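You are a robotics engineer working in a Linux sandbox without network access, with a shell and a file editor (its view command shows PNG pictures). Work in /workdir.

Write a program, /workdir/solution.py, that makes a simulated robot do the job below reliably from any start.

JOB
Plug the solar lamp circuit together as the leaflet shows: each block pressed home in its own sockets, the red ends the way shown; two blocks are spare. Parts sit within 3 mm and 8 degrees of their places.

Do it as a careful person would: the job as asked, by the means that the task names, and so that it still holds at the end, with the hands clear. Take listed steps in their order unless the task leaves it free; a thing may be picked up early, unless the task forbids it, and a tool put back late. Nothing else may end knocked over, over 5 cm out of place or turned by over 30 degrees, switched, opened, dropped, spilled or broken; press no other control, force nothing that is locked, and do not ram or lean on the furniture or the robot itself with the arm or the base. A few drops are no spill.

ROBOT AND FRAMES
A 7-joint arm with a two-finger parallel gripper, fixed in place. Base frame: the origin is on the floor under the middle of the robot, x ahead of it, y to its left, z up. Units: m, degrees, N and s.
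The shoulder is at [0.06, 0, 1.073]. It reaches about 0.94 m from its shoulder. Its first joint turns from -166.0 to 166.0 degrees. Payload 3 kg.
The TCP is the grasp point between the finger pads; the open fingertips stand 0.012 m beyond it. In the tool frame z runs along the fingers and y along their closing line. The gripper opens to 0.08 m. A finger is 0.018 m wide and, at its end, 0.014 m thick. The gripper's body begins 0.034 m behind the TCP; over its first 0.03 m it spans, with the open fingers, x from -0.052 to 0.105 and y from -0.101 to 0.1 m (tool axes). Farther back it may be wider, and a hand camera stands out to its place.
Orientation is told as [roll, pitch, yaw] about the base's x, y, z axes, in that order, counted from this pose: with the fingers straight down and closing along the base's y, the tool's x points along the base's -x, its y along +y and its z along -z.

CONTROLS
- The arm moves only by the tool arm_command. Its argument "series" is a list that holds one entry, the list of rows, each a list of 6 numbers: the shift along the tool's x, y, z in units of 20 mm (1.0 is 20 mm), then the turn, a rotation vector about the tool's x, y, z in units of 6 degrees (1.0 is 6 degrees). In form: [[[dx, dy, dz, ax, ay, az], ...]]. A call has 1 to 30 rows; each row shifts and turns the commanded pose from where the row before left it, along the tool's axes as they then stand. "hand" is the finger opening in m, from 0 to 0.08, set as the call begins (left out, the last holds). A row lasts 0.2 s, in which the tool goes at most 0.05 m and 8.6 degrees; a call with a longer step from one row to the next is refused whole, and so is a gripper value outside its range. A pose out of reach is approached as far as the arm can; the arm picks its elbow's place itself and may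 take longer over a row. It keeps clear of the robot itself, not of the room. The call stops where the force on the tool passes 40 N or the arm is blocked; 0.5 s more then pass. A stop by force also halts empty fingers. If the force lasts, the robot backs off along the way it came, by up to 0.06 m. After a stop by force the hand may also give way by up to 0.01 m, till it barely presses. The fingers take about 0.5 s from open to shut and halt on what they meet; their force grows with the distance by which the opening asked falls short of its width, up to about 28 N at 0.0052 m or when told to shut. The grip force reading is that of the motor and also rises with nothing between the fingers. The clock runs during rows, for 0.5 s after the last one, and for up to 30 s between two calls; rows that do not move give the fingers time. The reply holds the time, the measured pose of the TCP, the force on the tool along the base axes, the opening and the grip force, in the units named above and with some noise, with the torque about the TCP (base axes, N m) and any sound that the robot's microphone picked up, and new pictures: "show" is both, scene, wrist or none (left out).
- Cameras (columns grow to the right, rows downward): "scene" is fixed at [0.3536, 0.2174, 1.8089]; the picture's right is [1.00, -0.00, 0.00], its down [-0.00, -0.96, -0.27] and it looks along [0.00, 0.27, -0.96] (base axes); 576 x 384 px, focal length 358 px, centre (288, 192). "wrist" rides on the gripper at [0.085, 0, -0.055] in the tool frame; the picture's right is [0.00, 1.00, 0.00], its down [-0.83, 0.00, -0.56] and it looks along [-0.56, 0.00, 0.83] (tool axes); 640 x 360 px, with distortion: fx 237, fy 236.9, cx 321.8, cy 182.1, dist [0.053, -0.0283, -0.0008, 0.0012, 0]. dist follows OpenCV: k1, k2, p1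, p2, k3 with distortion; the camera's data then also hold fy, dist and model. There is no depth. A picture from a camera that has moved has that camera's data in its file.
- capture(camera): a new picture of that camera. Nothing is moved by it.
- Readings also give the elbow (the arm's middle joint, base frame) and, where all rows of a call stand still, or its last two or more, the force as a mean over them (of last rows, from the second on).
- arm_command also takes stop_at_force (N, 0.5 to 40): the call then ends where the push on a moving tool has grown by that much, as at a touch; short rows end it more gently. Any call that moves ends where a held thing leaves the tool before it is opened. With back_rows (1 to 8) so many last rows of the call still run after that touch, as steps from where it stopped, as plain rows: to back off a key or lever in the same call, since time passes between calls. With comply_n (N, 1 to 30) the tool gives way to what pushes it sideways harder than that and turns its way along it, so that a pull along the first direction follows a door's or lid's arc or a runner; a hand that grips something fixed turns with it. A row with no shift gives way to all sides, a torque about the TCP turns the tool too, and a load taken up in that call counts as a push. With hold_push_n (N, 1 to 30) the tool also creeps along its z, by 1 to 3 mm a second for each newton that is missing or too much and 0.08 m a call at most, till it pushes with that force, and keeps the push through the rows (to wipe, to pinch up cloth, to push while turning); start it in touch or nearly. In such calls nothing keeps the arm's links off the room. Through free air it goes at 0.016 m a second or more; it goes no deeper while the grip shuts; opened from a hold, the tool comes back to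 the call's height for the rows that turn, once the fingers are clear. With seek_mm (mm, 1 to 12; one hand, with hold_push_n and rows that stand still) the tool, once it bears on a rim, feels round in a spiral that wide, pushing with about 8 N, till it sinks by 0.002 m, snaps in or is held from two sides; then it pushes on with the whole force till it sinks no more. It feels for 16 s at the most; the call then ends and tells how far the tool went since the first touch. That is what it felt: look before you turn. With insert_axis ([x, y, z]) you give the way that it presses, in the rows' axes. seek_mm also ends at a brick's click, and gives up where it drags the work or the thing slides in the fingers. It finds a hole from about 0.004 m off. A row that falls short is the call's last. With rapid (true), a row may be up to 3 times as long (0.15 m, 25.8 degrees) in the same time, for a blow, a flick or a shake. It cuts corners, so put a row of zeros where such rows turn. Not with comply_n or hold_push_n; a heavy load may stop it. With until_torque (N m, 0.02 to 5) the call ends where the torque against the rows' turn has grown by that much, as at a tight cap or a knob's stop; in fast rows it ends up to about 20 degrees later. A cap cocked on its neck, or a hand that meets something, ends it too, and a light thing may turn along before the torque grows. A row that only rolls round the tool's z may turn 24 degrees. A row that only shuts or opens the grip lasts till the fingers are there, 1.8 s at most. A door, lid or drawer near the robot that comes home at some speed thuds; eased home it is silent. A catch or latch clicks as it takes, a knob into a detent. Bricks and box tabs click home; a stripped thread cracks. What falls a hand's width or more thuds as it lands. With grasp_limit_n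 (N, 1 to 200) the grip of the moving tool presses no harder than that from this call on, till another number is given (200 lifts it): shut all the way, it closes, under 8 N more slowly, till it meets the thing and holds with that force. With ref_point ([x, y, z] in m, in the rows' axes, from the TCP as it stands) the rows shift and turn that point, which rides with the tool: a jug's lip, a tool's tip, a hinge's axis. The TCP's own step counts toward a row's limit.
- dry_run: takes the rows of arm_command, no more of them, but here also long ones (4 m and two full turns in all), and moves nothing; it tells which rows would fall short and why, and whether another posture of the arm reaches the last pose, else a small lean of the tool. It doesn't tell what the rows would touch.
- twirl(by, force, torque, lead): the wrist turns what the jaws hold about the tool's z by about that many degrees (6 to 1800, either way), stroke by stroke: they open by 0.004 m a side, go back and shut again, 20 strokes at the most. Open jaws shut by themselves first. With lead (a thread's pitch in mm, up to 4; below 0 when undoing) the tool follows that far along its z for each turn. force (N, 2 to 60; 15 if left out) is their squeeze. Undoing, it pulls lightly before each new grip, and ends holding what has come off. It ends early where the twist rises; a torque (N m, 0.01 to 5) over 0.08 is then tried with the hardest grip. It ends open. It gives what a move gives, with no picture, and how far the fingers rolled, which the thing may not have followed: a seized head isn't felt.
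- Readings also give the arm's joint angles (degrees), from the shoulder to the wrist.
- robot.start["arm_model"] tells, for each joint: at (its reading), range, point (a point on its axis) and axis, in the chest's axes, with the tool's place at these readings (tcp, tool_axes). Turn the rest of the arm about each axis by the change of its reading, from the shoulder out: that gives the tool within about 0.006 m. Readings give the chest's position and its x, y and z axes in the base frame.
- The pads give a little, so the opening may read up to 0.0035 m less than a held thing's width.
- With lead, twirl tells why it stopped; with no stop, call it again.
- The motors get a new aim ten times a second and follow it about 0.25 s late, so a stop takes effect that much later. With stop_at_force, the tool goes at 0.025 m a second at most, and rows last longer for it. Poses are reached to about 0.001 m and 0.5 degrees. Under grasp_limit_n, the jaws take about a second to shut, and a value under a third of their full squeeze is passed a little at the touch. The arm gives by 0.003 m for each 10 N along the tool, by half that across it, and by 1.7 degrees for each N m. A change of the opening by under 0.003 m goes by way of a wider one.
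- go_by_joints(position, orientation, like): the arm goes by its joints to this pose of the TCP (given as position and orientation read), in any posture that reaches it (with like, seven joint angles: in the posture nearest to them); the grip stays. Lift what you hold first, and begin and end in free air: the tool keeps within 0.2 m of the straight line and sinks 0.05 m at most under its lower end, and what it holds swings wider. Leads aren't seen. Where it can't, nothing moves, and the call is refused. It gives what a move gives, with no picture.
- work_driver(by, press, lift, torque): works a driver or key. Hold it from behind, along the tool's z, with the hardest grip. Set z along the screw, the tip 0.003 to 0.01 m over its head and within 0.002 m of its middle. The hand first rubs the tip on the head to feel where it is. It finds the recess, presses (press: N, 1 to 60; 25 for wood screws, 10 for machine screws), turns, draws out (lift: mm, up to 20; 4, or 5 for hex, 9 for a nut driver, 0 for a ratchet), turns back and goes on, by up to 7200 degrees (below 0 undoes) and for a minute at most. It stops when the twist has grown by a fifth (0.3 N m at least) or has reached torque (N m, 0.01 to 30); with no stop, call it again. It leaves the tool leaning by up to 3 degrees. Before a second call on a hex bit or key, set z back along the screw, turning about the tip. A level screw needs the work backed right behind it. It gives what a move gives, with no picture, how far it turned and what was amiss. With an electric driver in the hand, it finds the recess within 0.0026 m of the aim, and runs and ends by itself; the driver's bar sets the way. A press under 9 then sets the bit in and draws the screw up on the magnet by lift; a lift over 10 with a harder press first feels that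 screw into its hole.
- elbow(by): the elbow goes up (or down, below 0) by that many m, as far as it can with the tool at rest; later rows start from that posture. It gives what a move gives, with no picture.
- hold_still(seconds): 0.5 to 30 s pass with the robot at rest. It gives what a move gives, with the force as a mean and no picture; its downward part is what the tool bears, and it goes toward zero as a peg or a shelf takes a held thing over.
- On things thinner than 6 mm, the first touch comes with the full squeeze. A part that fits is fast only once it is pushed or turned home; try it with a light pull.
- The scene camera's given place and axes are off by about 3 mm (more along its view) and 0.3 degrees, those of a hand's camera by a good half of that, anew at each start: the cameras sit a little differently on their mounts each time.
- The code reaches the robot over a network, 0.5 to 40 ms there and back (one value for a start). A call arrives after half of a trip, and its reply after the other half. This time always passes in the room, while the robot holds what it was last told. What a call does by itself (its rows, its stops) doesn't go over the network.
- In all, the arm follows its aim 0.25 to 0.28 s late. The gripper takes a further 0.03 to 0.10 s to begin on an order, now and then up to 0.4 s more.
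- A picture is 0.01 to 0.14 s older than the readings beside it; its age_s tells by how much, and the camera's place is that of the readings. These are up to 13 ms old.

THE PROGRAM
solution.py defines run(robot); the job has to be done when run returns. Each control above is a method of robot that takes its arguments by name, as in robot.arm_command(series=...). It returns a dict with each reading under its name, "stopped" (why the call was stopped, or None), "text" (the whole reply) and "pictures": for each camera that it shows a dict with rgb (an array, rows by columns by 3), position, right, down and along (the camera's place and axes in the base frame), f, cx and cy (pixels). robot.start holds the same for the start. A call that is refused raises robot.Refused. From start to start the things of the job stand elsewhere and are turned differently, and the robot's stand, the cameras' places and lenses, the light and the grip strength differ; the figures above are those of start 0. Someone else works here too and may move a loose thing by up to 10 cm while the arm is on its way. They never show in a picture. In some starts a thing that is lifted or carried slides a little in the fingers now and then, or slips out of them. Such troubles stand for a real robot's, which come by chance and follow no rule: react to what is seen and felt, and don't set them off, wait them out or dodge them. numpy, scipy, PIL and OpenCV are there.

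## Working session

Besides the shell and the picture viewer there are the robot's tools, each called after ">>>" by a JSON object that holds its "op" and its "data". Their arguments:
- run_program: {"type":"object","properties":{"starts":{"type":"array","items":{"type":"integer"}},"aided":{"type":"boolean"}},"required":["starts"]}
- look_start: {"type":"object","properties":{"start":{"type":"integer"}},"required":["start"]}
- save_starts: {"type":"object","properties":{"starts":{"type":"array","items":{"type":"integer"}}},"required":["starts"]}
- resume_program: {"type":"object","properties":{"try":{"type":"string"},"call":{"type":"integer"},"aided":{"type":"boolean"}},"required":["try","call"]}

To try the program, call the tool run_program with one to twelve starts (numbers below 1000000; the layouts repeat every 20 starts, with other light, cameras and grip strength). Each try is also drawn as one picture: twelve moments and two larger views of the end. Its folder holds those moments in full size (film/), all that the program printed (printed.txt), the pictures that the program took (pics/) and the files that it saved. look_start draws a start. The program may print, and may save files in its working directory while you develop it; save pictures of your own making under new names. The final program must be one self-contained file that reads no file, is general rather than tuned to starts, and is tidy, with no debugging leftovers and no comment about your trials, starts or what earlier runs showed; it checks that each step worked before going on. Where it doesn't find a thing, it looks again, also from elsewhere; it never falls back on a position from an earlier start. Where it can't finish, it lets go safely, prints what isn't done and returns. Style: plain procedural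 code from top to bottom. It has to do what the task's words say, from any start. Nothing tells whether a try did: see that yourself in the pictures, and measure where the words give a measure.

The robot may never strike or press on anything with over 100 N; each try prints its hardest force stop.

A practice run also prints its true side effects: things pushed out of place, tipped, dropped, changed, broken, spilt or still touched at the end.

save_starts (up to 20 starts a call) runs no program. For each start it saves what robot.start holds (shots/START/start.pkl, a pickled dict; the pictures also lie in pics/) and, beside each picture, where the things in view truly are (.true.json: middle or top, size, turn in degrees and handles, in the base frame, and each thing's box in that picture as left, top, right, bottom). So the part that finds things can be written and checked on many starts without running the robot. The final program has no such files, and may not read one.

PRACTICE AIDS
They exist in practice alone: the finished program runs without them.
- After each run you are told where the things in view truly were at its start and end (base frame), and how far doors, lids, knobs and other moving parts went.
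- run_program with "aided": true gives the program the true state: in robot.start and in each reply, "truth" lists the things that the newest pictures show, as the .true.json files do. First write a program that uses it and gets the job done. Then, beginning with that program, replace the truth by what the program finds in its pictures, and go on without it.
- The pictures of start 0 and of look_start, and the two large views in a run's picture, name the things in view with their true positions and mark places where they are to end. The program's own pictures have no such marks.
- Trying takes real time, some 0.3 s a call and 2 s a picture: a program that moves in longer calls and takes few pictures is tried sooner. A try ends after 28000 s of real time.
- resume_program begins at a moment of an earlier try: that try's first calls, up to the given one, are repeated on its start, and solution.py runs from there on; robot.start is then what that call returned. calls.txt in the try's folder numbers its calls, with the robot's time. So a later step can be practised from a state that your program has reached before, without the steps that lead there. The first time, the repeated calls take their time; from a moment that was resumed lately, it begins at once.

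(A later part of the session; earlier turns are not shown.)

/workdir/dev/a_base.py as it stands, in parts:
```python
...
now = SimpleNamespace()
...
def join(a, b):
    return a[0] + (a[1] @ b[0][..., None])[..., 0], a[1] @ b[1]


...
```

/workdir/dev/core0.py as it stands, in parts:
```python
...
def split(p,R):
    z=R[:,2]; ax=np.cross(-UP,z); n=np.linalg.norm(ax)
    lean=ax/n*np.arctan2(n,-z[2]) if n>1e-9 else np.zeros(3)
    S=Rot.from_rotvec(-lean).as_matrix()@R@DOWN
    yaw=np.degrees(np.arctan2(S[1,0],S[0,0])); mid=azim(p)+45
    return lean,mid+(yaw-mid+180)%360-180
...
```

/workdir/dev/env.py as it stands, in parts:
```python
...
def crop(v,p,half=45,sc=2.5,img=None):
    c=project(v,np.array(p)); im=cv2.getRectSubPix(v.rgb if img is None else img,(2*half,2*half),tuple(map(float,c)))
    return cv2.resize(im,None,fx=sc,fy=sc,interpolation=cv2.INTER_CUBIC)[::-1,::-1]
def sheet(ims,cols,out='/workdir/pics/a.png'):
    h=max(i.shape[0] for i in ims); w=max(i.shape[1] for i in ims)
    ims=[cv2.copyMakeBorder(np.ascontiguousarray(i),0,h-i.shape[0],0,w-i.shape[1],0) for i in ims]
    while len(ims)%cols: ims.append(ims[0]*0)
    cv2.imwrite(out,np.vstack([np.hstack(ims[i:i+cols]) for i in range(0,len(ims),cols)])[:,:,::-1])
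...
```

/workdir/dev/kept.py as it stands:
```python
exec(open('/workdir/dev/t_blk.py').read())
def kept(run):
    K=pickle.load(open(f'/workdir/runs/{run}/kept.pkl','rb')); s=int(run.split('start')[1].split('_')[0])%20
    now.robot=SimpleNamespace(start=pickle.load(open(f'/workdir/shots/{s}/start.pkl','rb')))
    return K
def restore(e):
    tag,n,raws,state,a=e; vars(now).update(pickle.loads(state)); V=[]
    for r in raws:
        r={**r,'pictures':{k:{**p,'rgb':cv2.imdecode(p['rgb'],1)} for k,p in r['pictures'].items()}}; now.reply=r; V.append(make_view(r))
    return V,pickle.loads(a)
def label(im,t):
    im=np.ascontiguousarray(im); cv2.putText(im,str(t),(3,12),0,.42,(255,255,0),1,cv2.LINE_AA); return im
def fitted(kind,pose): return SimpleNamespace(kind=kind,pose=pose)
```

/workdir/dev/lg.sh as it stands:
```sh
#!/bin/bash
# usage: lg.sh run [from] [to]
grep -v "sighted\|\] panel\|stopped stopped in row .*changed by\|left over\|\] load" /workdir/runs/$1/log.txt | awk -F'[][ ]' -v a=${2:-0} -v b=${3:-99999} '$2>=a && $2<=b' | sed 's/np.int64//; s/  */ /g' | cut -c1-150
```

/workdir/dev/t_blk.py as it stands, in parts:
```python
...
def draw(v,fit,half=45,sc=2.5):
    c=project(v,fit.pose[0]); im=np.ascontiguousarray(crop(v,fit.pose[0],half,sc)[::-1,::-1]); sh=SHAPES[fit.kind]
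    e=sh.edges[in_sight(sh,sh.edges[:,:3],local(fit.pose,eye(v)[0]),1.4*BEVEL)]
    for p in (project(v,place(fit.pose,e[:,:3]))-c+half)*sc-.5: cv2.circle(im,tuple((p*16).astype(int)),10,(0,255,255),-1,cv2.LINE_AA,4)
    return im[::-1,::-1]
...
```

```bash
cd /workdir; cat dev/t_blk.py dev/lay.py; ls runs/014_start7 runs/014_start7/film; head -c 1500 truths.txt
```

```text
import os; os.environ['OMP_NUM_THREADS']=os.environ['OPENBLAS_NUM_THREADS']='1'
exec(open('/workdir/dev/env.py').read())
cv2.setNumThreads(1)
def draw(v,fit,half=45,sc=2.5):
    c=project(v,fit.pose[0]); im=np.ascontiguousarray(crop(v,fit.pose[0],half,sc)[::-1,::-1]); sh=SHAPES[fit.kind]
    e=sh.edges[in_sight(sh,sh.edges[:,:3],local(fit.pose,eye(v)[0]),1.4*BEVEL)]
    for p in (project(v,place(fit.pose,e[:,:3]))-c+half)*sc-.5: cv2.circle(im,tuple((p*16).astype(int)),10,(0,255,255),-1,cv2.LINE_AA,4)
    return im[::-1,::-1]
def errs(b,f):
    tips=place(f.pose,SHAPES[f.kind].tips); tilt=np.degrees(np.arccos(np.clip(f.pose[1][2,2],-1,1)))
    if b['tilt']<2:
        T=upright(b); d=local(T,f.pose[0])*1000; R=f.pose[1]
        if not SHAPES[f.kind].polar and R[:,0]@T[1][:,0]<0: R=R@turn(Z,180)
        return d,Rotation.from_matrix(T[1].T@R).as_rotvec(degrees=True)
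    return ((tips.min(0)+tips.max(0))/2-b['at'])*1000,np.array([tilt-b['tilt'],0,0])
def job(r):
    V,B=load(r); E=[]; ims=[]
    for b in B:
        W=unblocked([study(v) for v in V if same(v,b)],[])
        if not W: continue
        s=sightings(W,b['at']+[.002,.001,0],(.02,.02),[b['kind']])
        if not s: print(r,b['kind'],'no sighting'); continue
        s=min(s,key=lambda e:np.linalg.norm(e[2]-b['at']))
        f=search(b['kind'],W,s[2])
        if f is None: print(r,b['kind'],'none'); ims+=[crop(v,b['at'],40,2.5) for v in W]; continue
        d,a=errs(b,f)
        if b['tilt']<2: E.append([list(KINDS).index(b['kind']),*d,*a,f.mark,s[0],np.linalg.norm((s[2]-f.pose[0])[:2])*1000])
        bad=np.abs(d).max()>(1.7 if b['tilt']<2 else 4) or np.abs(a).max()>4.5
        if bad: print(r,b['kind'],b['tilt'],d.round(1),a.round(1),round(f.mark,2),round(s[0],2)); ims+=[draw(v,f,40,2.5) for v in W]
        for v in V: v.tone=v.edge=None
    return E,ims
if __name__=='__main__' and sys.argv[0].endswith('t_blk.py'):
  import multiprocessing as mp
  R=mp.Pool(2).map(job,[r for r in runs() if r.split('start')[1] in sys.argv[1].split(',') or sys.argv[1]=='all'],1)
  E=np.array([e for r in R for e in r[0]]); ims=[e for r in R for e in r[1]]
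  for k,n in enumerate(KINDS): e=E[E[:,0]==k,1:]; print(f'{n:15s}',np.median(e[:,:7],0).round(1),e[:,:6].std(0).round(1),e[:,6:8].min(0).round(2),e[:,8].max().round(1))
  if ims: sheet(ims[:45],9)
import json,numpy as np
def things(s):
    a=json.load(open(f'/workdir/shots/{s}/pics/000_scene.true.json'))['things']
    b=json.load(open(f'/workdir/shots/{s}/pics/000_wrist.true.json'))['things']
    for x in b:
        if not any(x['name']==y['name'] and np.allclose(x['centre'],y['centre'],atol=.003) for y in a): a.append(x)
    return a
def board(s):
    T=things(s); n={x['name']:x for x in T}
    def Rz(d): a=np.radians(d); return np.array([[np.cos(a),-np.sin(a)],[np.sin(a),np.cos(a)]])
    if 'socket panel' in n: x=n['socket panel']; return np.array(x['centre'][:2]),x['yaw']
    if 'spare resistor block' in n: x=n['spare resistor block']; return np.array(x['centre'][:2])-Rz(x['yaw'])@[0.344,-0.08],x['yaw']
    if 'spare lamp block' in n: x=n['spare lamp block']; return np.array(x['centre'][:2])-Rz(x['yaw'])@[-0.289,0.04],x['yaw']
    return {3:(np.array([0.403,0.474]),-45.),18:(np.array([0.368,0.509]),-45.)}[s]
if __name__=='__main__':
  U=[]
  for s in range(20):
    c,y=board(s); a=np.radians(y); R=np.array([[np.cos(a),-np.sin(a)],[np.sin(a),np.cos(a)]])
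    out=[]
    for x in things(s):
        q=R.T@(np.array(x['centre'][:2])-c)
        if 'block' in x['name'] and 'spare' not in x['name']:
            U.append([*q,np.hypot(x['centre'][0]-.06,x['centre'][1])])
            if x['tilt']>2 or U[-1][2]>.78: out.append(f"{x['name'][:4]}({q[0]:.3f},{q[1]:.3f} t{x['tilt']} h{x['foot_top_z'][1]-x['foot_top_z'][0]:.3f} r{U[-1][2]:.2f})")
        elif 'leaflet' in x['name']: out.append(f"LEAF({q[0]:.3f},{q[1]:.3f},{x['yaw']-y})")
    print(s,c.round(3),y,' '.join(out))
  U=np.array(U); print(U.min(0),U.max(0))
runs/014_start7:
calls.txt
film
film.png
kept.pkl
log.txt
pics
printed.txt
solution.py

runs/014_start7/film:
00_0s.png
01_29s.png
02_93s.png
03_119s.png
04_173s.png
05_215s.png
06_298s.png
07_372s.png
08_518s.png
09_638s.png
10_836s.png
11_903s.png
--- 0 [0.41, 0.0873, 1.1054] [0.0, 0.0, 0.0] [-0.0001, -0.0, 1.0729] [0.3536 0.2174 1.8089] 357.7 237.0 ['time_s', 'things']
   solar block [0.153, 0.699, 0.778] [0.03, 0.018, 0.037] -132.0 0 [0.759, 0.796] 
   diode block [0.305, 0.544, 0.78] [0.03, 0.018, 0.041] -146.0 0 [0.759, 0.8] 
   capacitor block [0.288, 0.798, 0.784] [0.03, 0.018, 0.047] 75.0 0 [0.761, 0.808] 
   fuse block [0.566, 0.272, 0.78] [0.03, 0.018, 0.041] -149.0 0 [0.759, 0.8] 
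   resistor block [0.12, 0.66, 0.78] [0.03, 0.018, 0.041] 169.0 0 [0.759, 0.8] 
   lamp block [0.508, 0.319, 0.783] [0.03, 0.018, 0.048] -119.0 0 [0.759, 0.807] 
   link block [0.17, 0.629, 0.777] [0.03, 0.014, 0.036] 0.0 0 [0.759, 0.795] 
   link block [0.687, 0.395, 0.777] [0.03, 0.014, 0.036] -165.0 0 [0.759, 0.795] 
   link block [0.092, 0.735, 0.777] [0.03, 0.014, 0.036] 134.0 0 [0.759, 0.795] 
   link block [0.713, 0.44, 0.777] [0.03, 0.014, 0.036] -67.0 0 [0.759, 0.795] 
   link block [0.307, 0.746, 0.779] [0.03, 0.014, 0.036] -68.0 4 [0.76, 0.797] 
   link block [0.716, 0.496, 0.768] [0.03, 0.014, 0.036] -180.0 0 [0.75, 0.786] 
   spare resistor block [0.59, 0.315, 0.782] [0.03, 0.018, 0.041] -45.0 0 [0.761, 0.802] 
--- 1 [0.4508, 0.1495, 1.0061] [0.0, 0.0, 0.0] [0.0, 0.0001, 1.0729] [0.0843 0.3871 1.826 ] 418.7 237.0 ['time_s', 'things']
   solar block [0.016, 0.727, 0.769] [0.03, 0.018, 0.037] -74.0 0 [0.75, 0.787] 
   diode block [0.599, 0.548, 0.763] [0.03, 0.018, 0.041] 34.0 89 [0.75, 0.777] 
   capacitor block [0.177, 
```

```bash
cd /workdir; cat > dev/t_held2.py <<'E'
exec(open('/workdir/dev/kept.py').read())
ims=[]
for run in sys.argv[1].split(','):
  for e in kept(run):
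    if e[0]=='held' and (len(sys.argv)<3 or str(e[1]) in sys.argv[2].split(',')):
        (v,),(kind,before,pose,far)=restore(e)
        ims.append(label(crop(v,join(v.tool,before)[0],55,3),e[1]))
        ims.append(label(draw(v,fitted(kind,join(v.tool,pose)),55,3),e[1]))
        ims.append(label(draw(v,fitted(kind,join(v.tool,far)),55,3),'far'))
sheet(ims[:12],3)
E
python3 dev/t_held2.py 014_start7 247,252,408,411
```

```text
(no output)
```

View /workdir/pics/a.png

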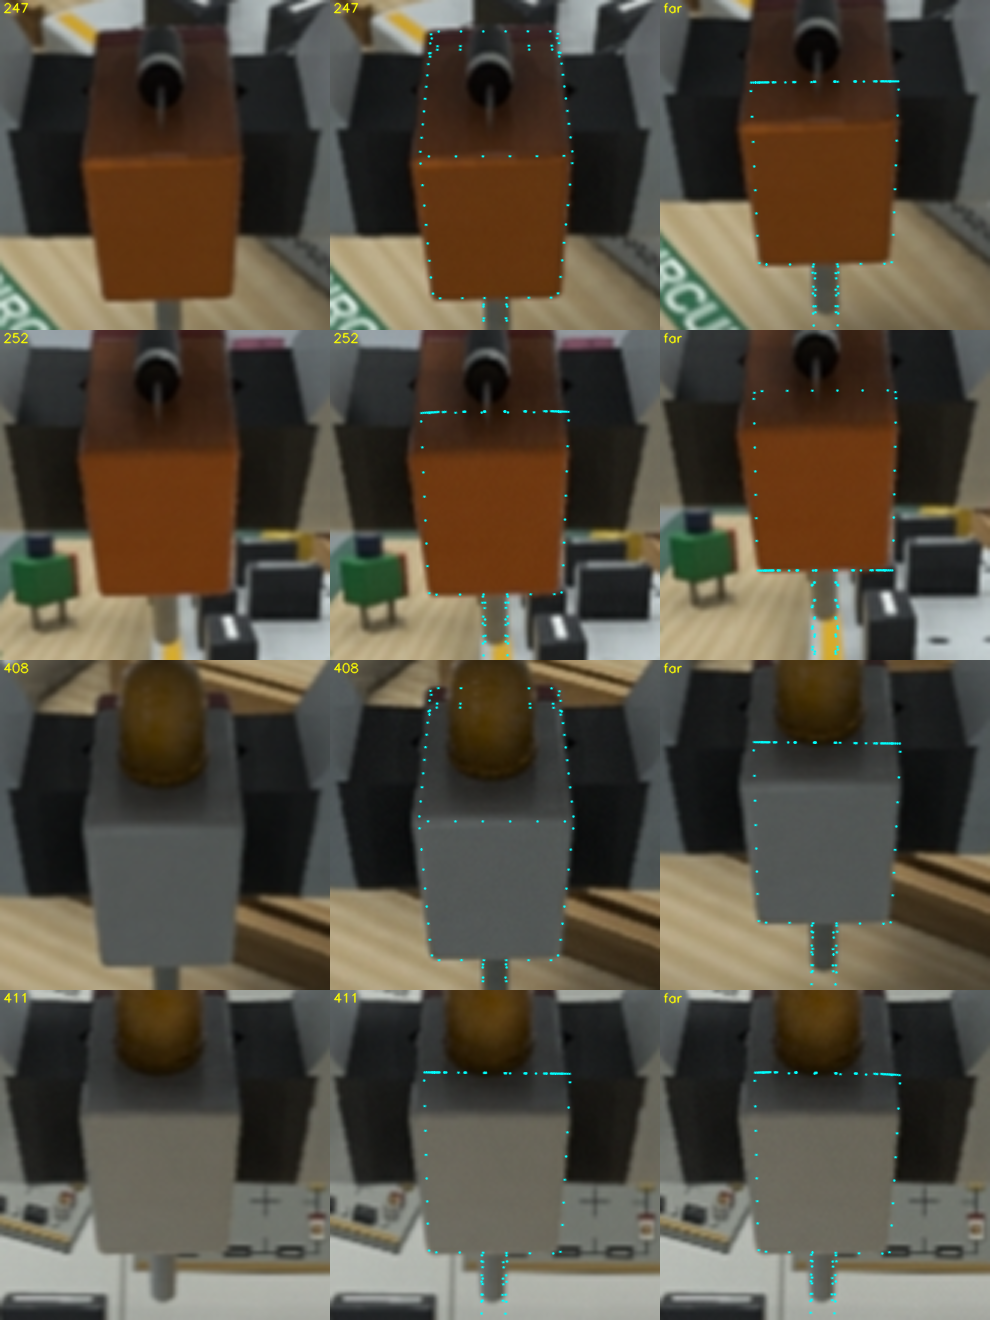

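```bash
cd /workdir; cp solution.py dev/sol_014.py; cat > solution.py <<'E'
import numpy as np
from scipy.spatial.transform import Rotation
def run(robot):
    r=robot.start
    R=Rotation.from_euler("xyz", r["orientation"], degrees=True).as_matrix()@np.diag([-1.,1,-1])
    p0=np.array(r['position'])
    r=robot.arm_command(series=[[[0]*6]*3],hold_push_n=12,seek_mm=4,insert_axis=[float(v) for v in R.T@[0,0,-1]],show='wrist')
    print(r['text'][:900]); print({k:v for k,v in r.items() if k not in('pictures','text')}.keys())
    print(((np.array(r['position'])-p0)*1000).round(1))
    r=robot.hold_still(seconds=1); print(r['contact_force'],((np.array(r['position'])-p0)*1000).round(1))
E
sed -n 140,147p runs/014_start7/calls.txt | cut -c1-200; dev/lg.sh 014_start3 | grep -n "set down\|SETB\|pressed\|grip" | head -60
```

```text
140 282.3 s arm_command
141 284.2 s arm_command
142 286.4 s arm_command
143 288.2 s arm_command
144 289.5 s arm_command
145 291.4 s arm_command
146 292.5 s arm_command
147 293.8 s arm_command
5:[44 105s] grip link (1, -1, 0, (0)) 0.014 0.014 31.5 [-0.58 0.216 0.193]
10:[55 124s] pressed link 0.02 True [-0.1, -0.6, 0.5] [-0.144 0.036 -0.023]
14:[72 158s] grip link (1, -1, 0, (0)) 0.013 0.014 31.6 [-0.001 -0.147 -0.048]
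19:[83 181s] pressed link -0.091 True [0.7, -0.7, 0.4] [-0.792 0.213 0.083]
23:[99 211s] grip link (1, -1, 0, (0)) 0.013 0.014 32.3 [-0.18 -0.199 0.473]
28:[108 227s] pressed link 0.214 True [-0.1, -0.2, 1.5] [ 0.043 0.42 -0.213]
32:[128 270s] grip link (1, 1, 0, (0)) 0.014 0.014 32.2 [-0.446 -0.406 0.123]
37:[138 288s] pressed link -0.1 True [-0.6, -1.7, 1.1] [-0.57 0.063 0.076]
41:[156 323s] grip link (0, 1, 0, (50)) 0.029 0.03 32.0 [0.751 0.204 0.643]
46:[168 345s] set down 0.0 [-0.4 0.5 8.2] 0.169
49:[174 353s] set down 0.002 [-0. -0.1 10. ] 0.454
52:[181 363s] set down -0.002 [-0.7 -1.1 9.9] 0.167
55:[188 374s] set down 0.004 [ 0. -0.8 9.9] 0.264
58:[194 382s] set down -0.004 [-0.6 -0.5 9.8] 0.567
59:[195 384s] SETBACK the link block doesn't go into the rail
64:[205 400s] set down 0.0 [ 0.5 0.7 -0.7] 0.166
67:[221 432s] grip link (1, 1, 0, (0)) 0.014 0.014 31.9 [-0.577 -0.362 0.408]
72:[230 449s] pressed link 0.057 True [0.4, -0.3, 1.2] [-0.168 -0.389 -0.061]
76:[250 489s] grip link (0, 1, 0, (-5)) 0.029 0.03 32.1 [ 0.3 0.2 -1.1]
81:[260 509s] set down 0.0 [ 0.3 0.2 -0.2] 0.304
84:[278 541s] grip link (0, -1, 0, (-30)) 0.029 0.03 31.2 [ 0.401 -0.06 -0.702]
89:[289 561s] set down 0.0 [-0.1 0.2 8.3] 0.24
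92:[295 570s] set down 0.002 [0.9 0.8 9.7] 0.406
95:[301 580s] set down -0.002 [-0.9 -0.5 -1. ] 0.148
98:[319 614s] grip link (1, 1, 0, (0)) 0.014 0.014 31.6 [ 0.274 -0.079 0.225]
103:[328 633s] pressed link 9.1 False [2.2, -1.4, 0.1] [-0.9 -0.3 -9.1]
104:[329 636s] pressed harder link -1.8 True [1.6, -4.1, 6.1]
108:[347 669s] grip diode (1, 1, 0, (0)) 0.017 0.018 32.0 [0.091 0.649 0.855]
113:[356 684s] pressed diode 0.181 True [-1.1, -0.5, 1.0] [-0.076 0.18 -0.181]
117:[373 719s] grip solar (1, 1, 0, (0)) 0.017 0.018 31.9 [ 0.161 -0.362 0.567]
122:[383 736s] pressed solar -0.24 True [-0.1, -1.5, 0.8] [-0.049 -0.237 0.239]
126:[400 775s] grip fuse (1, -1, 0, (0)) 0.018 0.018 32.4 [ 0.3 -1.1 0.3]
131:[411 794s] pressed fuse 0.152 True [1.4, 1.4, 0.1] [ 0.526 -0.404 -0.161]
135:[429 827s] grip capacitor (1, 1, 0, (0)) 0.018 0.018 31.8 [-0.019 -0.486 -0.199]
140:[438 845s] pressed capacitor 12.4 False [0.3, -0.5, 0.7] [ -0.7 0.3 -12.4]
142:[443 853s] pressed capacitor 3.0 False [-3.2, 1.0, 0.8] [ 0.1 0.4 -3. ]
143:[444 854s] pressed harder capacitor 2.5 True [0.3, 0.0, 0.0]
147:[461 896s] grip lamp (1, 1, 0, (0)) 0.018 0.018 31.9 [-1. -0.2 0.2]
151:[465 902s] SETBACK the lamp block has slid in the fingers
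155:[471 912s] SETBACK the panel has moved
159:[477 921s] SETBACK the panel has moved
163:[483 930s] SETBACK the panel has moved
167:[489 938s] SETBACK the panel has moved
171:[495 947s] SETBACK the panel has moved
175:[501 956s] SETBACK the panel has moved
179:[507 964s] SETBACK the panel has moved
183:[513 973s] SETBACK the panel has moved
187:[519 982s] SETBACK the panel has moved
191:[525 991s] SETBACK the panel has moved
196:[536 1011s] set down 0.0 [ 0. -0.7 -1.2] 0.476
```

>>> {"op": "resume_program", "data": {"try": "014_start7", "call": 145}}

```text
start 7: the program ran to its end; ended at 307 s after 2 calls; force stops 0; side effects: circuit black x22 is still touched; picture: runs/015_start7/film.png
truly, at the start (base frame, m): solar block middle [0.4, 0.72, 0.778], turned 145.0 degrees; diode block middle [0.301, 0.411, 0.78], turned 98.0 degrees; capacitor block middle [0.202, 0.549, 0.782], turned 96.0 degrees; fuse block middle [0.504, 0.438, 0.78], turned 116.0 degrees; resistor block middle [0.243, 0.694, 0.78], turned 92.0 degrees; lamp block middle [0.444, 0.277, 0.783], turned 74.0 degrees; link block middle [0.293, 0.478, 0.777], turned 34.0 degrees; link block middle [0.408, 0.336, 0.777], turned 10.0 degrees; link block middle [0.253, 0.816, 0.777], turned 94.0 degrees; link block middle [0.233, 0.484, 0.777], turned -91.0 degrees; link block middle [0.116, 0.625, 0.777], turned 144.0 degrees; link block middle [0.54, 0.247, 0.777], turned 145.0 degrees; spare resistor block middle [0.554, 0.28, 0.782], turned -45.0 degrees; circuit work board middle [0.35, 0.562, 0.762], turned -45.0 degrees; socket panel middle [0.368, 0.58, 0.77], turned -45.0 degrees
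truly, at the end (base frame, m): solar block middle [0.4, 0.72, 0.778], turned 145.0 degrees; capacitor block middle [0.202, 0.549, 0.782], turned 96.0 degrees; fuse block middle [0.504, 0.438, 0.78], turned 116.0 degrees; resistor block middle [0.243, 0.694, 0.78], turned 92.0 degrees; lamp block middle [0.444, 0.277, 0.783], turned 74.0 degrees; link block middle [0.367, 0.494, 0.785], turned 135.0 degrees; link block middle [0.325, 0.536, 0.785], turned 135.0 degrees; link block middle [0.253, 0.816, 0.777], turned 94.0 degrees; link block middle [0.282, 0.578, 0.785], turned -45.0 degrees; link block middle [0.116, 0.625, 0.777], turned 144.0 degrees; link block middle [0.281, 0.621, 0.785], turned -134.0 degrees; socket panel middle [0.367, 0.579, 0.77], turned -44.0 degrees; circuit work board middle [0.35, 0.562, 0.762], turned -45.0 degrees; spare lamp block middle [0.192, 0.812, 0.785], turned -45.0 degrees; circuit leaflet middle [0.527, 0.777, 0.883], turned -45.0 degrees; spare resistor block middle [0.554, 0.28, 0.782], turned -45.0 degrees
clock: 305.2
position: [0.2807, 0.6216, 0.7961]
orientation: [0.4, -6.6, 136.2]
contact_force: [-1.2, 0.2, 0.2]
mean force: [-0.8, -0.74, 7.64]
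moment: [0.03, 0.03, 0.02]
gripper_width: 0.0297
gripper_force: 31.7
joint angles: [55.2, 42.0, 15.2, 102.7, -6.7, 34.6, -64.3]
elbow: [0.1954, 0.234, 1.2524]
joints allow a turn about the tool's z of: [220.0, -170.0]
the tool went since the first touch: [-0.002, -0.0008, -0.0002]
chest position: [0.0, -0.0002, 1.0731]
chest axes: [[1.0, 0.0, 0.0], [0.0, 1.0, 0.0], [0.0, 0.0, 1.0]]
stopped in row 3: it sank and bears again, or is held from two sides; the commanded pose is now the measured one
dict_keys(['stopped', 'clock', 'position', 'orientation', 'contact_force', 'mean force', 'moment', 'gripper_width', 'gripper_force', 'joint angles', 'elbow', "joints allow a turn about the tool's z of", 'the tool went since the first touch', 'chest position', 'chest axes', 'stopped in row 3'])
[-1.9 -0.7 -0.5]
[-0.7, 0.2, -0.8] [-1.9 -0.7 -0.5]
```

```bash
cd /workdir; cat > solution.py <<'E'
import numpy as np
from scipy.spatial.transform import Rotation
def run(robot):
    r=robot.start; S={'r':r}
    rot=lambda: Rotation.from_euler("xyz", S['r']["orientation"], degrees=True).as_matrix()@np.diag([-1.,1,-1])
    pos=lambda: np.array(S['r']['position'])
    p0=pos(); R0=rot(); print(p0)
    def go(p,n=3,**k):
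        R=rot(); d=R.T@(p-pos())/.02/n; w=Rotation.from_matrix(R.T@R0).as_rotvec(degrees=True)/6/n
        S['r']=robot.arm_command(series=[[[*map(float,d),*map(float,w)]]*n+[[0]*6]*2],**k)
    for off,push,seek in (((2.5,0),10,4),((0,2.5),10,4),((-2,-2),10,4),((-3.5,0),6,4),((0,-3.5),6,5),((2,2),15,3)):
        go(pos()*[1,1,0]+[0,0,p0[2]+.025],5); h=S['r'].get('heard')
        d=R0@[off[0],off[1],0]*[1,1,0]/1000
        go(p0+d+[0,0,.019]); go(p0+d+[0,0,.017],stop_at_force=4); go(p0+d+[0,0,-.002],10,stop_at_force=5)
        a=pos(); t=S['r']['clock']
        if a[2]-p0[2]<.006: print(off,'went in'); continue
        S['r']=r=robot.arm_command(series=[[[0]*6]*3],hold_push_n=push,seek_mm=seek,insert_axis=[float(v) for v in rot().T@[0,0,-1]])
        print(off,push,seek,h,'touch',((a-p0)*1000).round(1),'end',((pos()-p0)*1000).round(1),round(r['clock']-t,1),r.get('heard'),r['mean force'],r['stopped'],np.round(Rotation.from_matrix(R0.T@rot()).as_rotvec(degrees=True),1))
    S['r']=robot.arm_command(series=[[[0]*6]*2],show='wrist')
E
```

```text
(no output)
```

>>> {"op": "resume_program", "data": {"try": "014_start7", "call": 145}}

```text
start 7: the program ran to its end; ended at 381 s after 30 calls; force stops 0; side effects: circuit black x22 is still touched; picture: runs/016_start7/film.png
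truly, at the start (base frame, m): solar block middle [0.4, 0.72, 0.778], turned 145.0 degrees; diode block middle [0.301, 0.411, 0.78], turned 98.0 degrees; capacitor block middle [0.202, 0.549, 0.782], turned 96.0 degrees; fuse block middle [0.504, 0.438, 0.78], turned 116.0 degrees; resistor block middle [0.243, 0.694, 0.78], turned 92.0 degrees; lamp block middle [0.444, 0.277, 0.783], turned 74.0 degrees; link block middle [0.293, 0.478, 0.777], turned 34.0 degrees; link block middle [0.408, 0.336, 0.777], turned 10.0 degrees; link block middle [0.253, 0.816, 0.777], turned 94.0 degrees; link block middle [0.233, 0.484, 0.777], turned -91.0 degrees; link block middle [0.116, 0.625, 0.777], turned 144.0 degrees; link block middle [0.54, 0.247, 0.777], turned 145.0 degrees; spare resistor block middle [0.554, 0.28, 0.782], turned -45.0 degrees; circuit work board middle [0.35, 0.562, 0.762], turned -45.0 degrees; socket panel middle [0.368, 0.58, 0.77], turned -45.0 degrees
truly, at the end (base frame, m): solar block middle [0.4, 0.72, 0.778], turned 145.0 degrees; capacitor block middle [0.202, 0.549, 0.782], turned 96.0 degrees; fuse block middle [0.504, 0.438, 0.78], turned 116.0 degrees; resistor block middle [0.243, 0.694, 0.78], turned 92.0 degrees; lamp block middle [0.444, 0.277, 0.783], turned 74.0 degrees; link block middle [0.369, 0.492, 0.785], turned 136.0 degrees; link block middle [0.325, 0.533, 0.785], turned 136.0 degrees; link block middle [0.253, 0.816, 0.777], turned 94.0 degrees; link block middle [0.282, 0.574, 0.785], turned -44.0 degrees; link block middle [0.116, 0.625, 0.777], turned 144.0 degrees; link block middle [0.281, 0.617, 0.785], turned -135.0 degrees; circuit work board middle [0.35, 0.562, 0.762], turned -45.0 degrees; socket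 panel middle [0.367, 0.577, 0.77], turned -43.0 degrees; spare lamp block middle [0.192, 0.812, 0.785], turned -45.0 degrees; circuit leaflet middle [0.527, 0.777, 0.883], turned -45.0 degrees; spare resistor block middle [0.554, 0.28, 0.782], turned -45.0 degrees
[0.2826 0.6223 0.7966]
(2.5, 0) 10 4 pop touch [ 2.1 -2.  13.8] end [-0.5 -1.  -0.3] 6.5 snap [-2.4, 0.65, 6.67] stopped in row 3: it sank and bears again, or is held from two sides; the commanded pose is now the measured one [-0.   1.1 -0.4]
(0, 2.5) went in
(-2, -2) 10 4 pop touch [ 0.5  3.2 13.5] end [-1.8 -2.7 -0.2] 9.2 snap [-0.56, -0.99, 7.11] stopped in row 3: it sank and bears again, or is held from two sides; the commanded pose is now the measured one [-0.5  1.  -0.5]
(-3.5, 0) 6 4 pop touch [-1.7  2.3 13.7] end [-2.3 -3.8 -0.2] 9.7 snap [0.26, -0.9, 5.04] stopped in row 3: it sank and bears again, or is held from two sides; the commanded pose is now the measured one [-0.4  1.2 -0.4]
(0, -3.5) 6 5 pop touch [ 3.3  1.8 13.7] end [-2.   1.4 13.4] 17.1 None [0.19, -0.32, 5.79] None [-0.   0.2 -0. ]
(2, 2) 15 3 None touch [ 0.7 -3.6 13.7] end [-2.4 -4.8 -0.1] 5.2 snap [-0.43, -0.27, 7.06] stopped in row 3: it sank and bears again, or is held from two sides; the commanded pose is now the measured one [-0.2  1.1 -0.1]
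```

```bash
cd /workdir; cat > dev/t_h3.py <<'E'
exec(open('/workdir/dev/kept.py').read())
def data():
  out=[]
  for run in ('013_start0','014_start7','014_start3'):
    last=None
    for e in kept(run):
      if e[0]=='held':
        (v,),(kind,before,pose,far)=restore(e)
        if last is None or last[0]!=kind or e[1]-last[1]>14: g=before; gid=(run,e[1])
        last=(kind,e[1])
        out.append(SimpleNamespace(run=run,n=e[1],v=v,kind=kind,g=g,gid=gid,mount=now.mount.copy(),white=now.white.copy()))
  return out
if __name__=='__main__' and sys.argv[0].endswith('t_h3.py'):
  D=data(); print(len(D)); seen={}
  for d in D: seen.setdefault(d.gid,[]).append(d)
  D=[d for k in seen for d in seen[k][:4]]
  for d in D: del d.v.raw
  pickle.dump(D,open('/workdir/dev/held.pkl','wb')); print(len(D),len(seen))
  ims=[]
  for k in seen:
    d=seen[k][min(1,len(seen[k])-1)]; now.mount=d.mount; ims.append(label(crop(d.v,join(d.v.tool,d.g)[0],60,1.7),f'{d.run[4:]} {d.n}'))
  sheet(ims,7)
E
python3 dev/t_h3.py
```

```text
Traceback (most recent call last):
  File "/workdir/dev/t_h3.py", line 14, in <module>
    D=data(); print(len(D)); seen={}
  File "/workdir/dev/t_h3.py", line 6, in data
    for e in kept(run):
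             ~~~~^^^^^
  File "<string>", line 3, in kept
FileNotFoundError: [Errno 2] No such file or directory: '/workdir/runs/013_start0/kept.pkl'
```

View /workdir/pics/a.png

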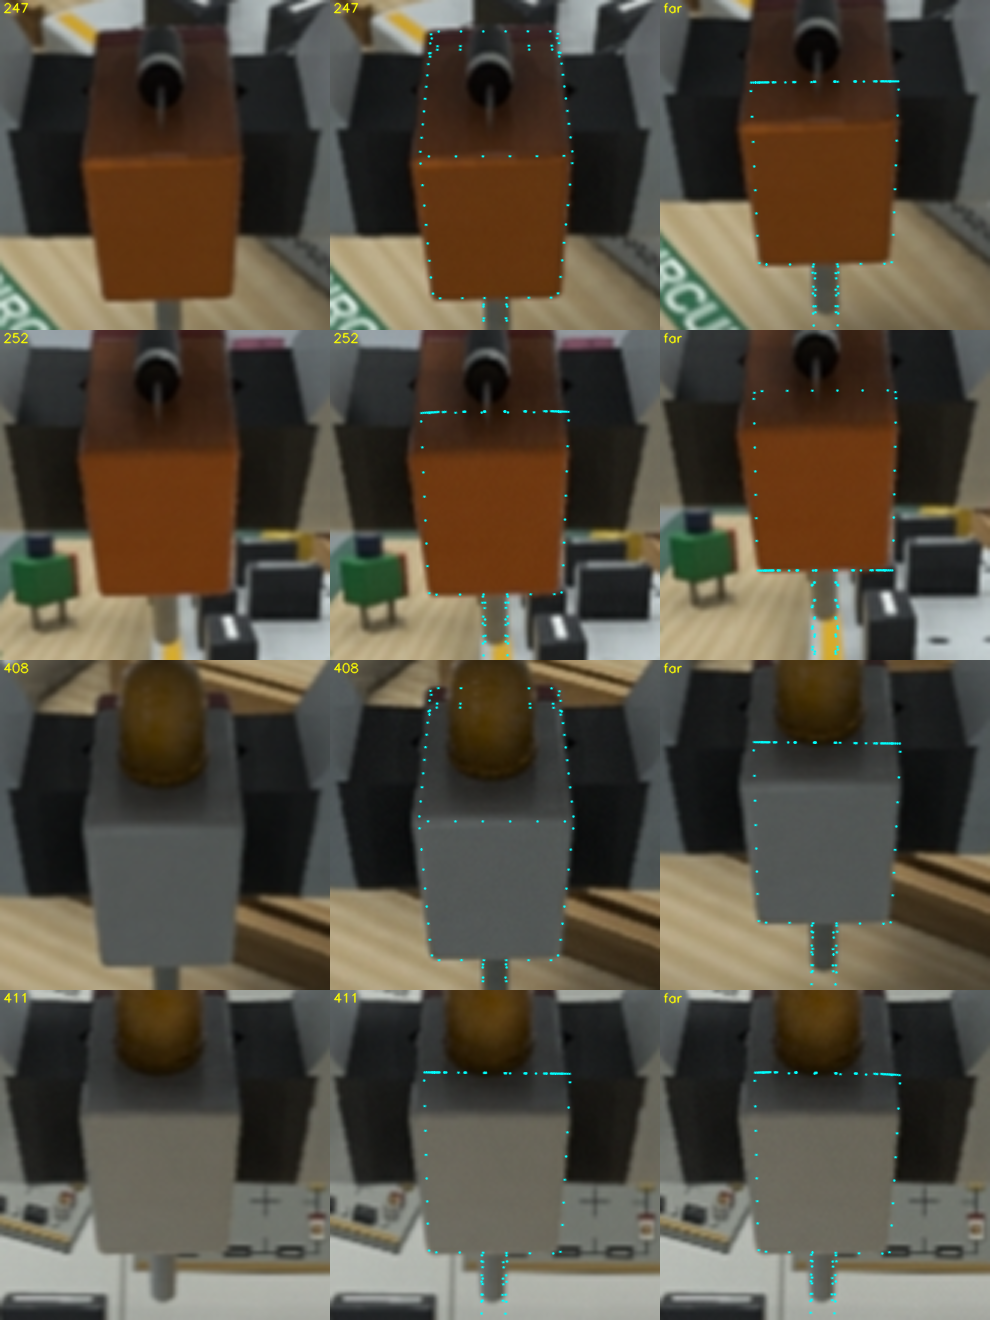

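```bash
cd /workdir; ls runs/*/kept.pkl; sed -i "s/('013_start0',/('010_start0',/" dev/t_h3.py; sed -i "s/        if last is None or/        if run.startswith('010'): before=(before[0]*[1,0,1],before[1])\n        if last is None or/" dev/t_h3.py; python3 dev/t_h3.py
```

```text
runs/010_start0/kept.pkl
runs/012_start0/kept.pkl
runs/014_start3/kept.pkl
runs/014_start7/kept.pkl
204Traceback (most recent call last):
  File "/workdir/dev/t_h3.py", line 18, in <module>
    for d in D: del d.v.raw
                    ^^^^^^^
AttributeError: 'types.SimpleNamespace' object has no attribute 'raw'
```

View /workdir/pics/a.png

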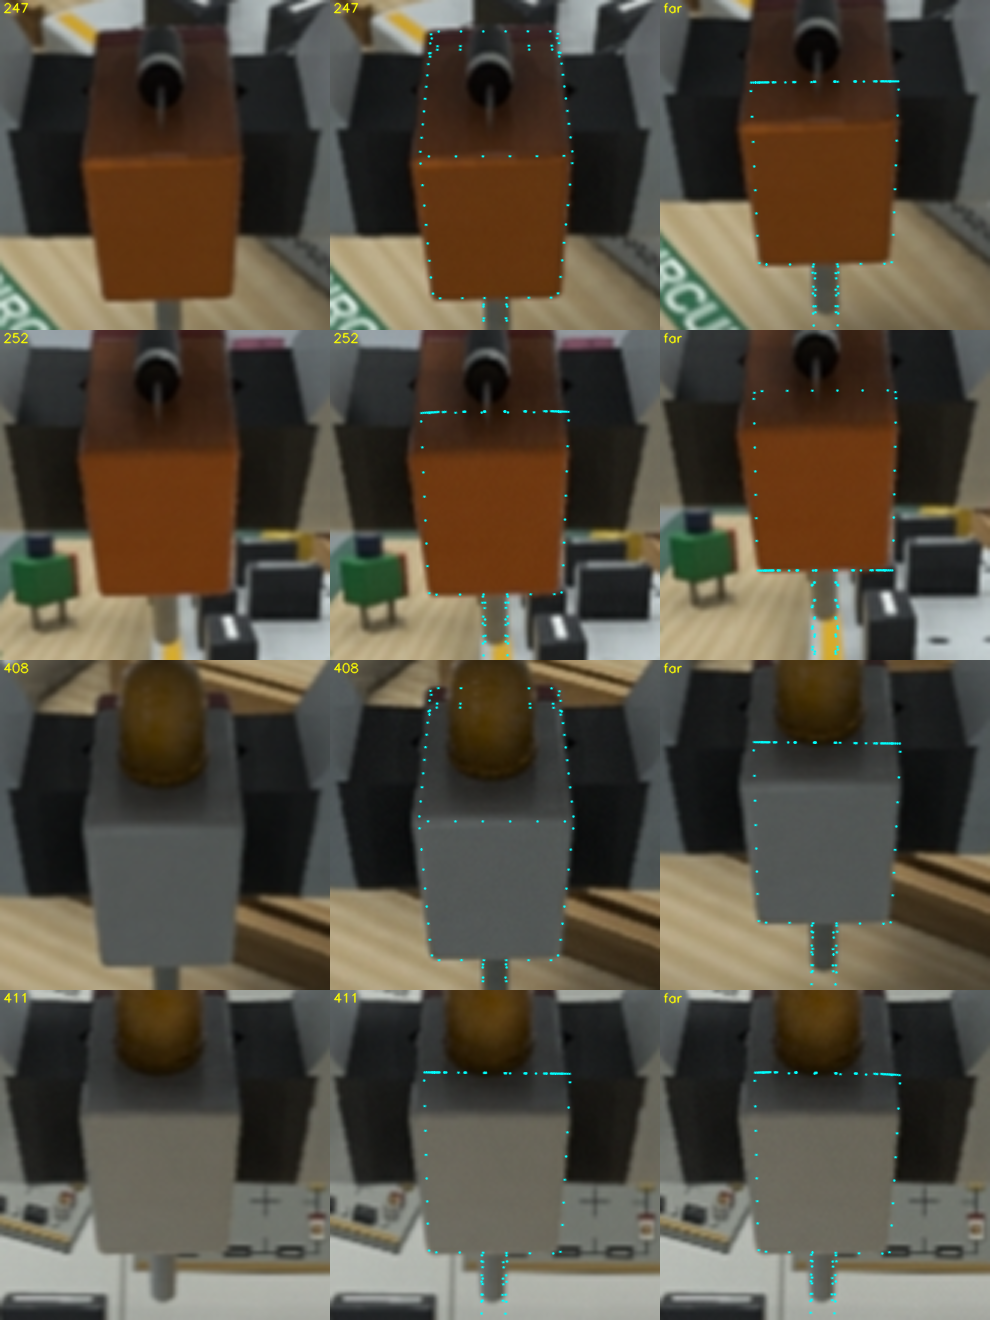

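```bash
cd /workdir; sed -i "/del d.v.raw/d; s/('010_start0',/('010_start0','012_start0',/" dev/t_h3.py; python3 dev/t_h3.py && echo ok
```

```text
245
158 48
ok
```

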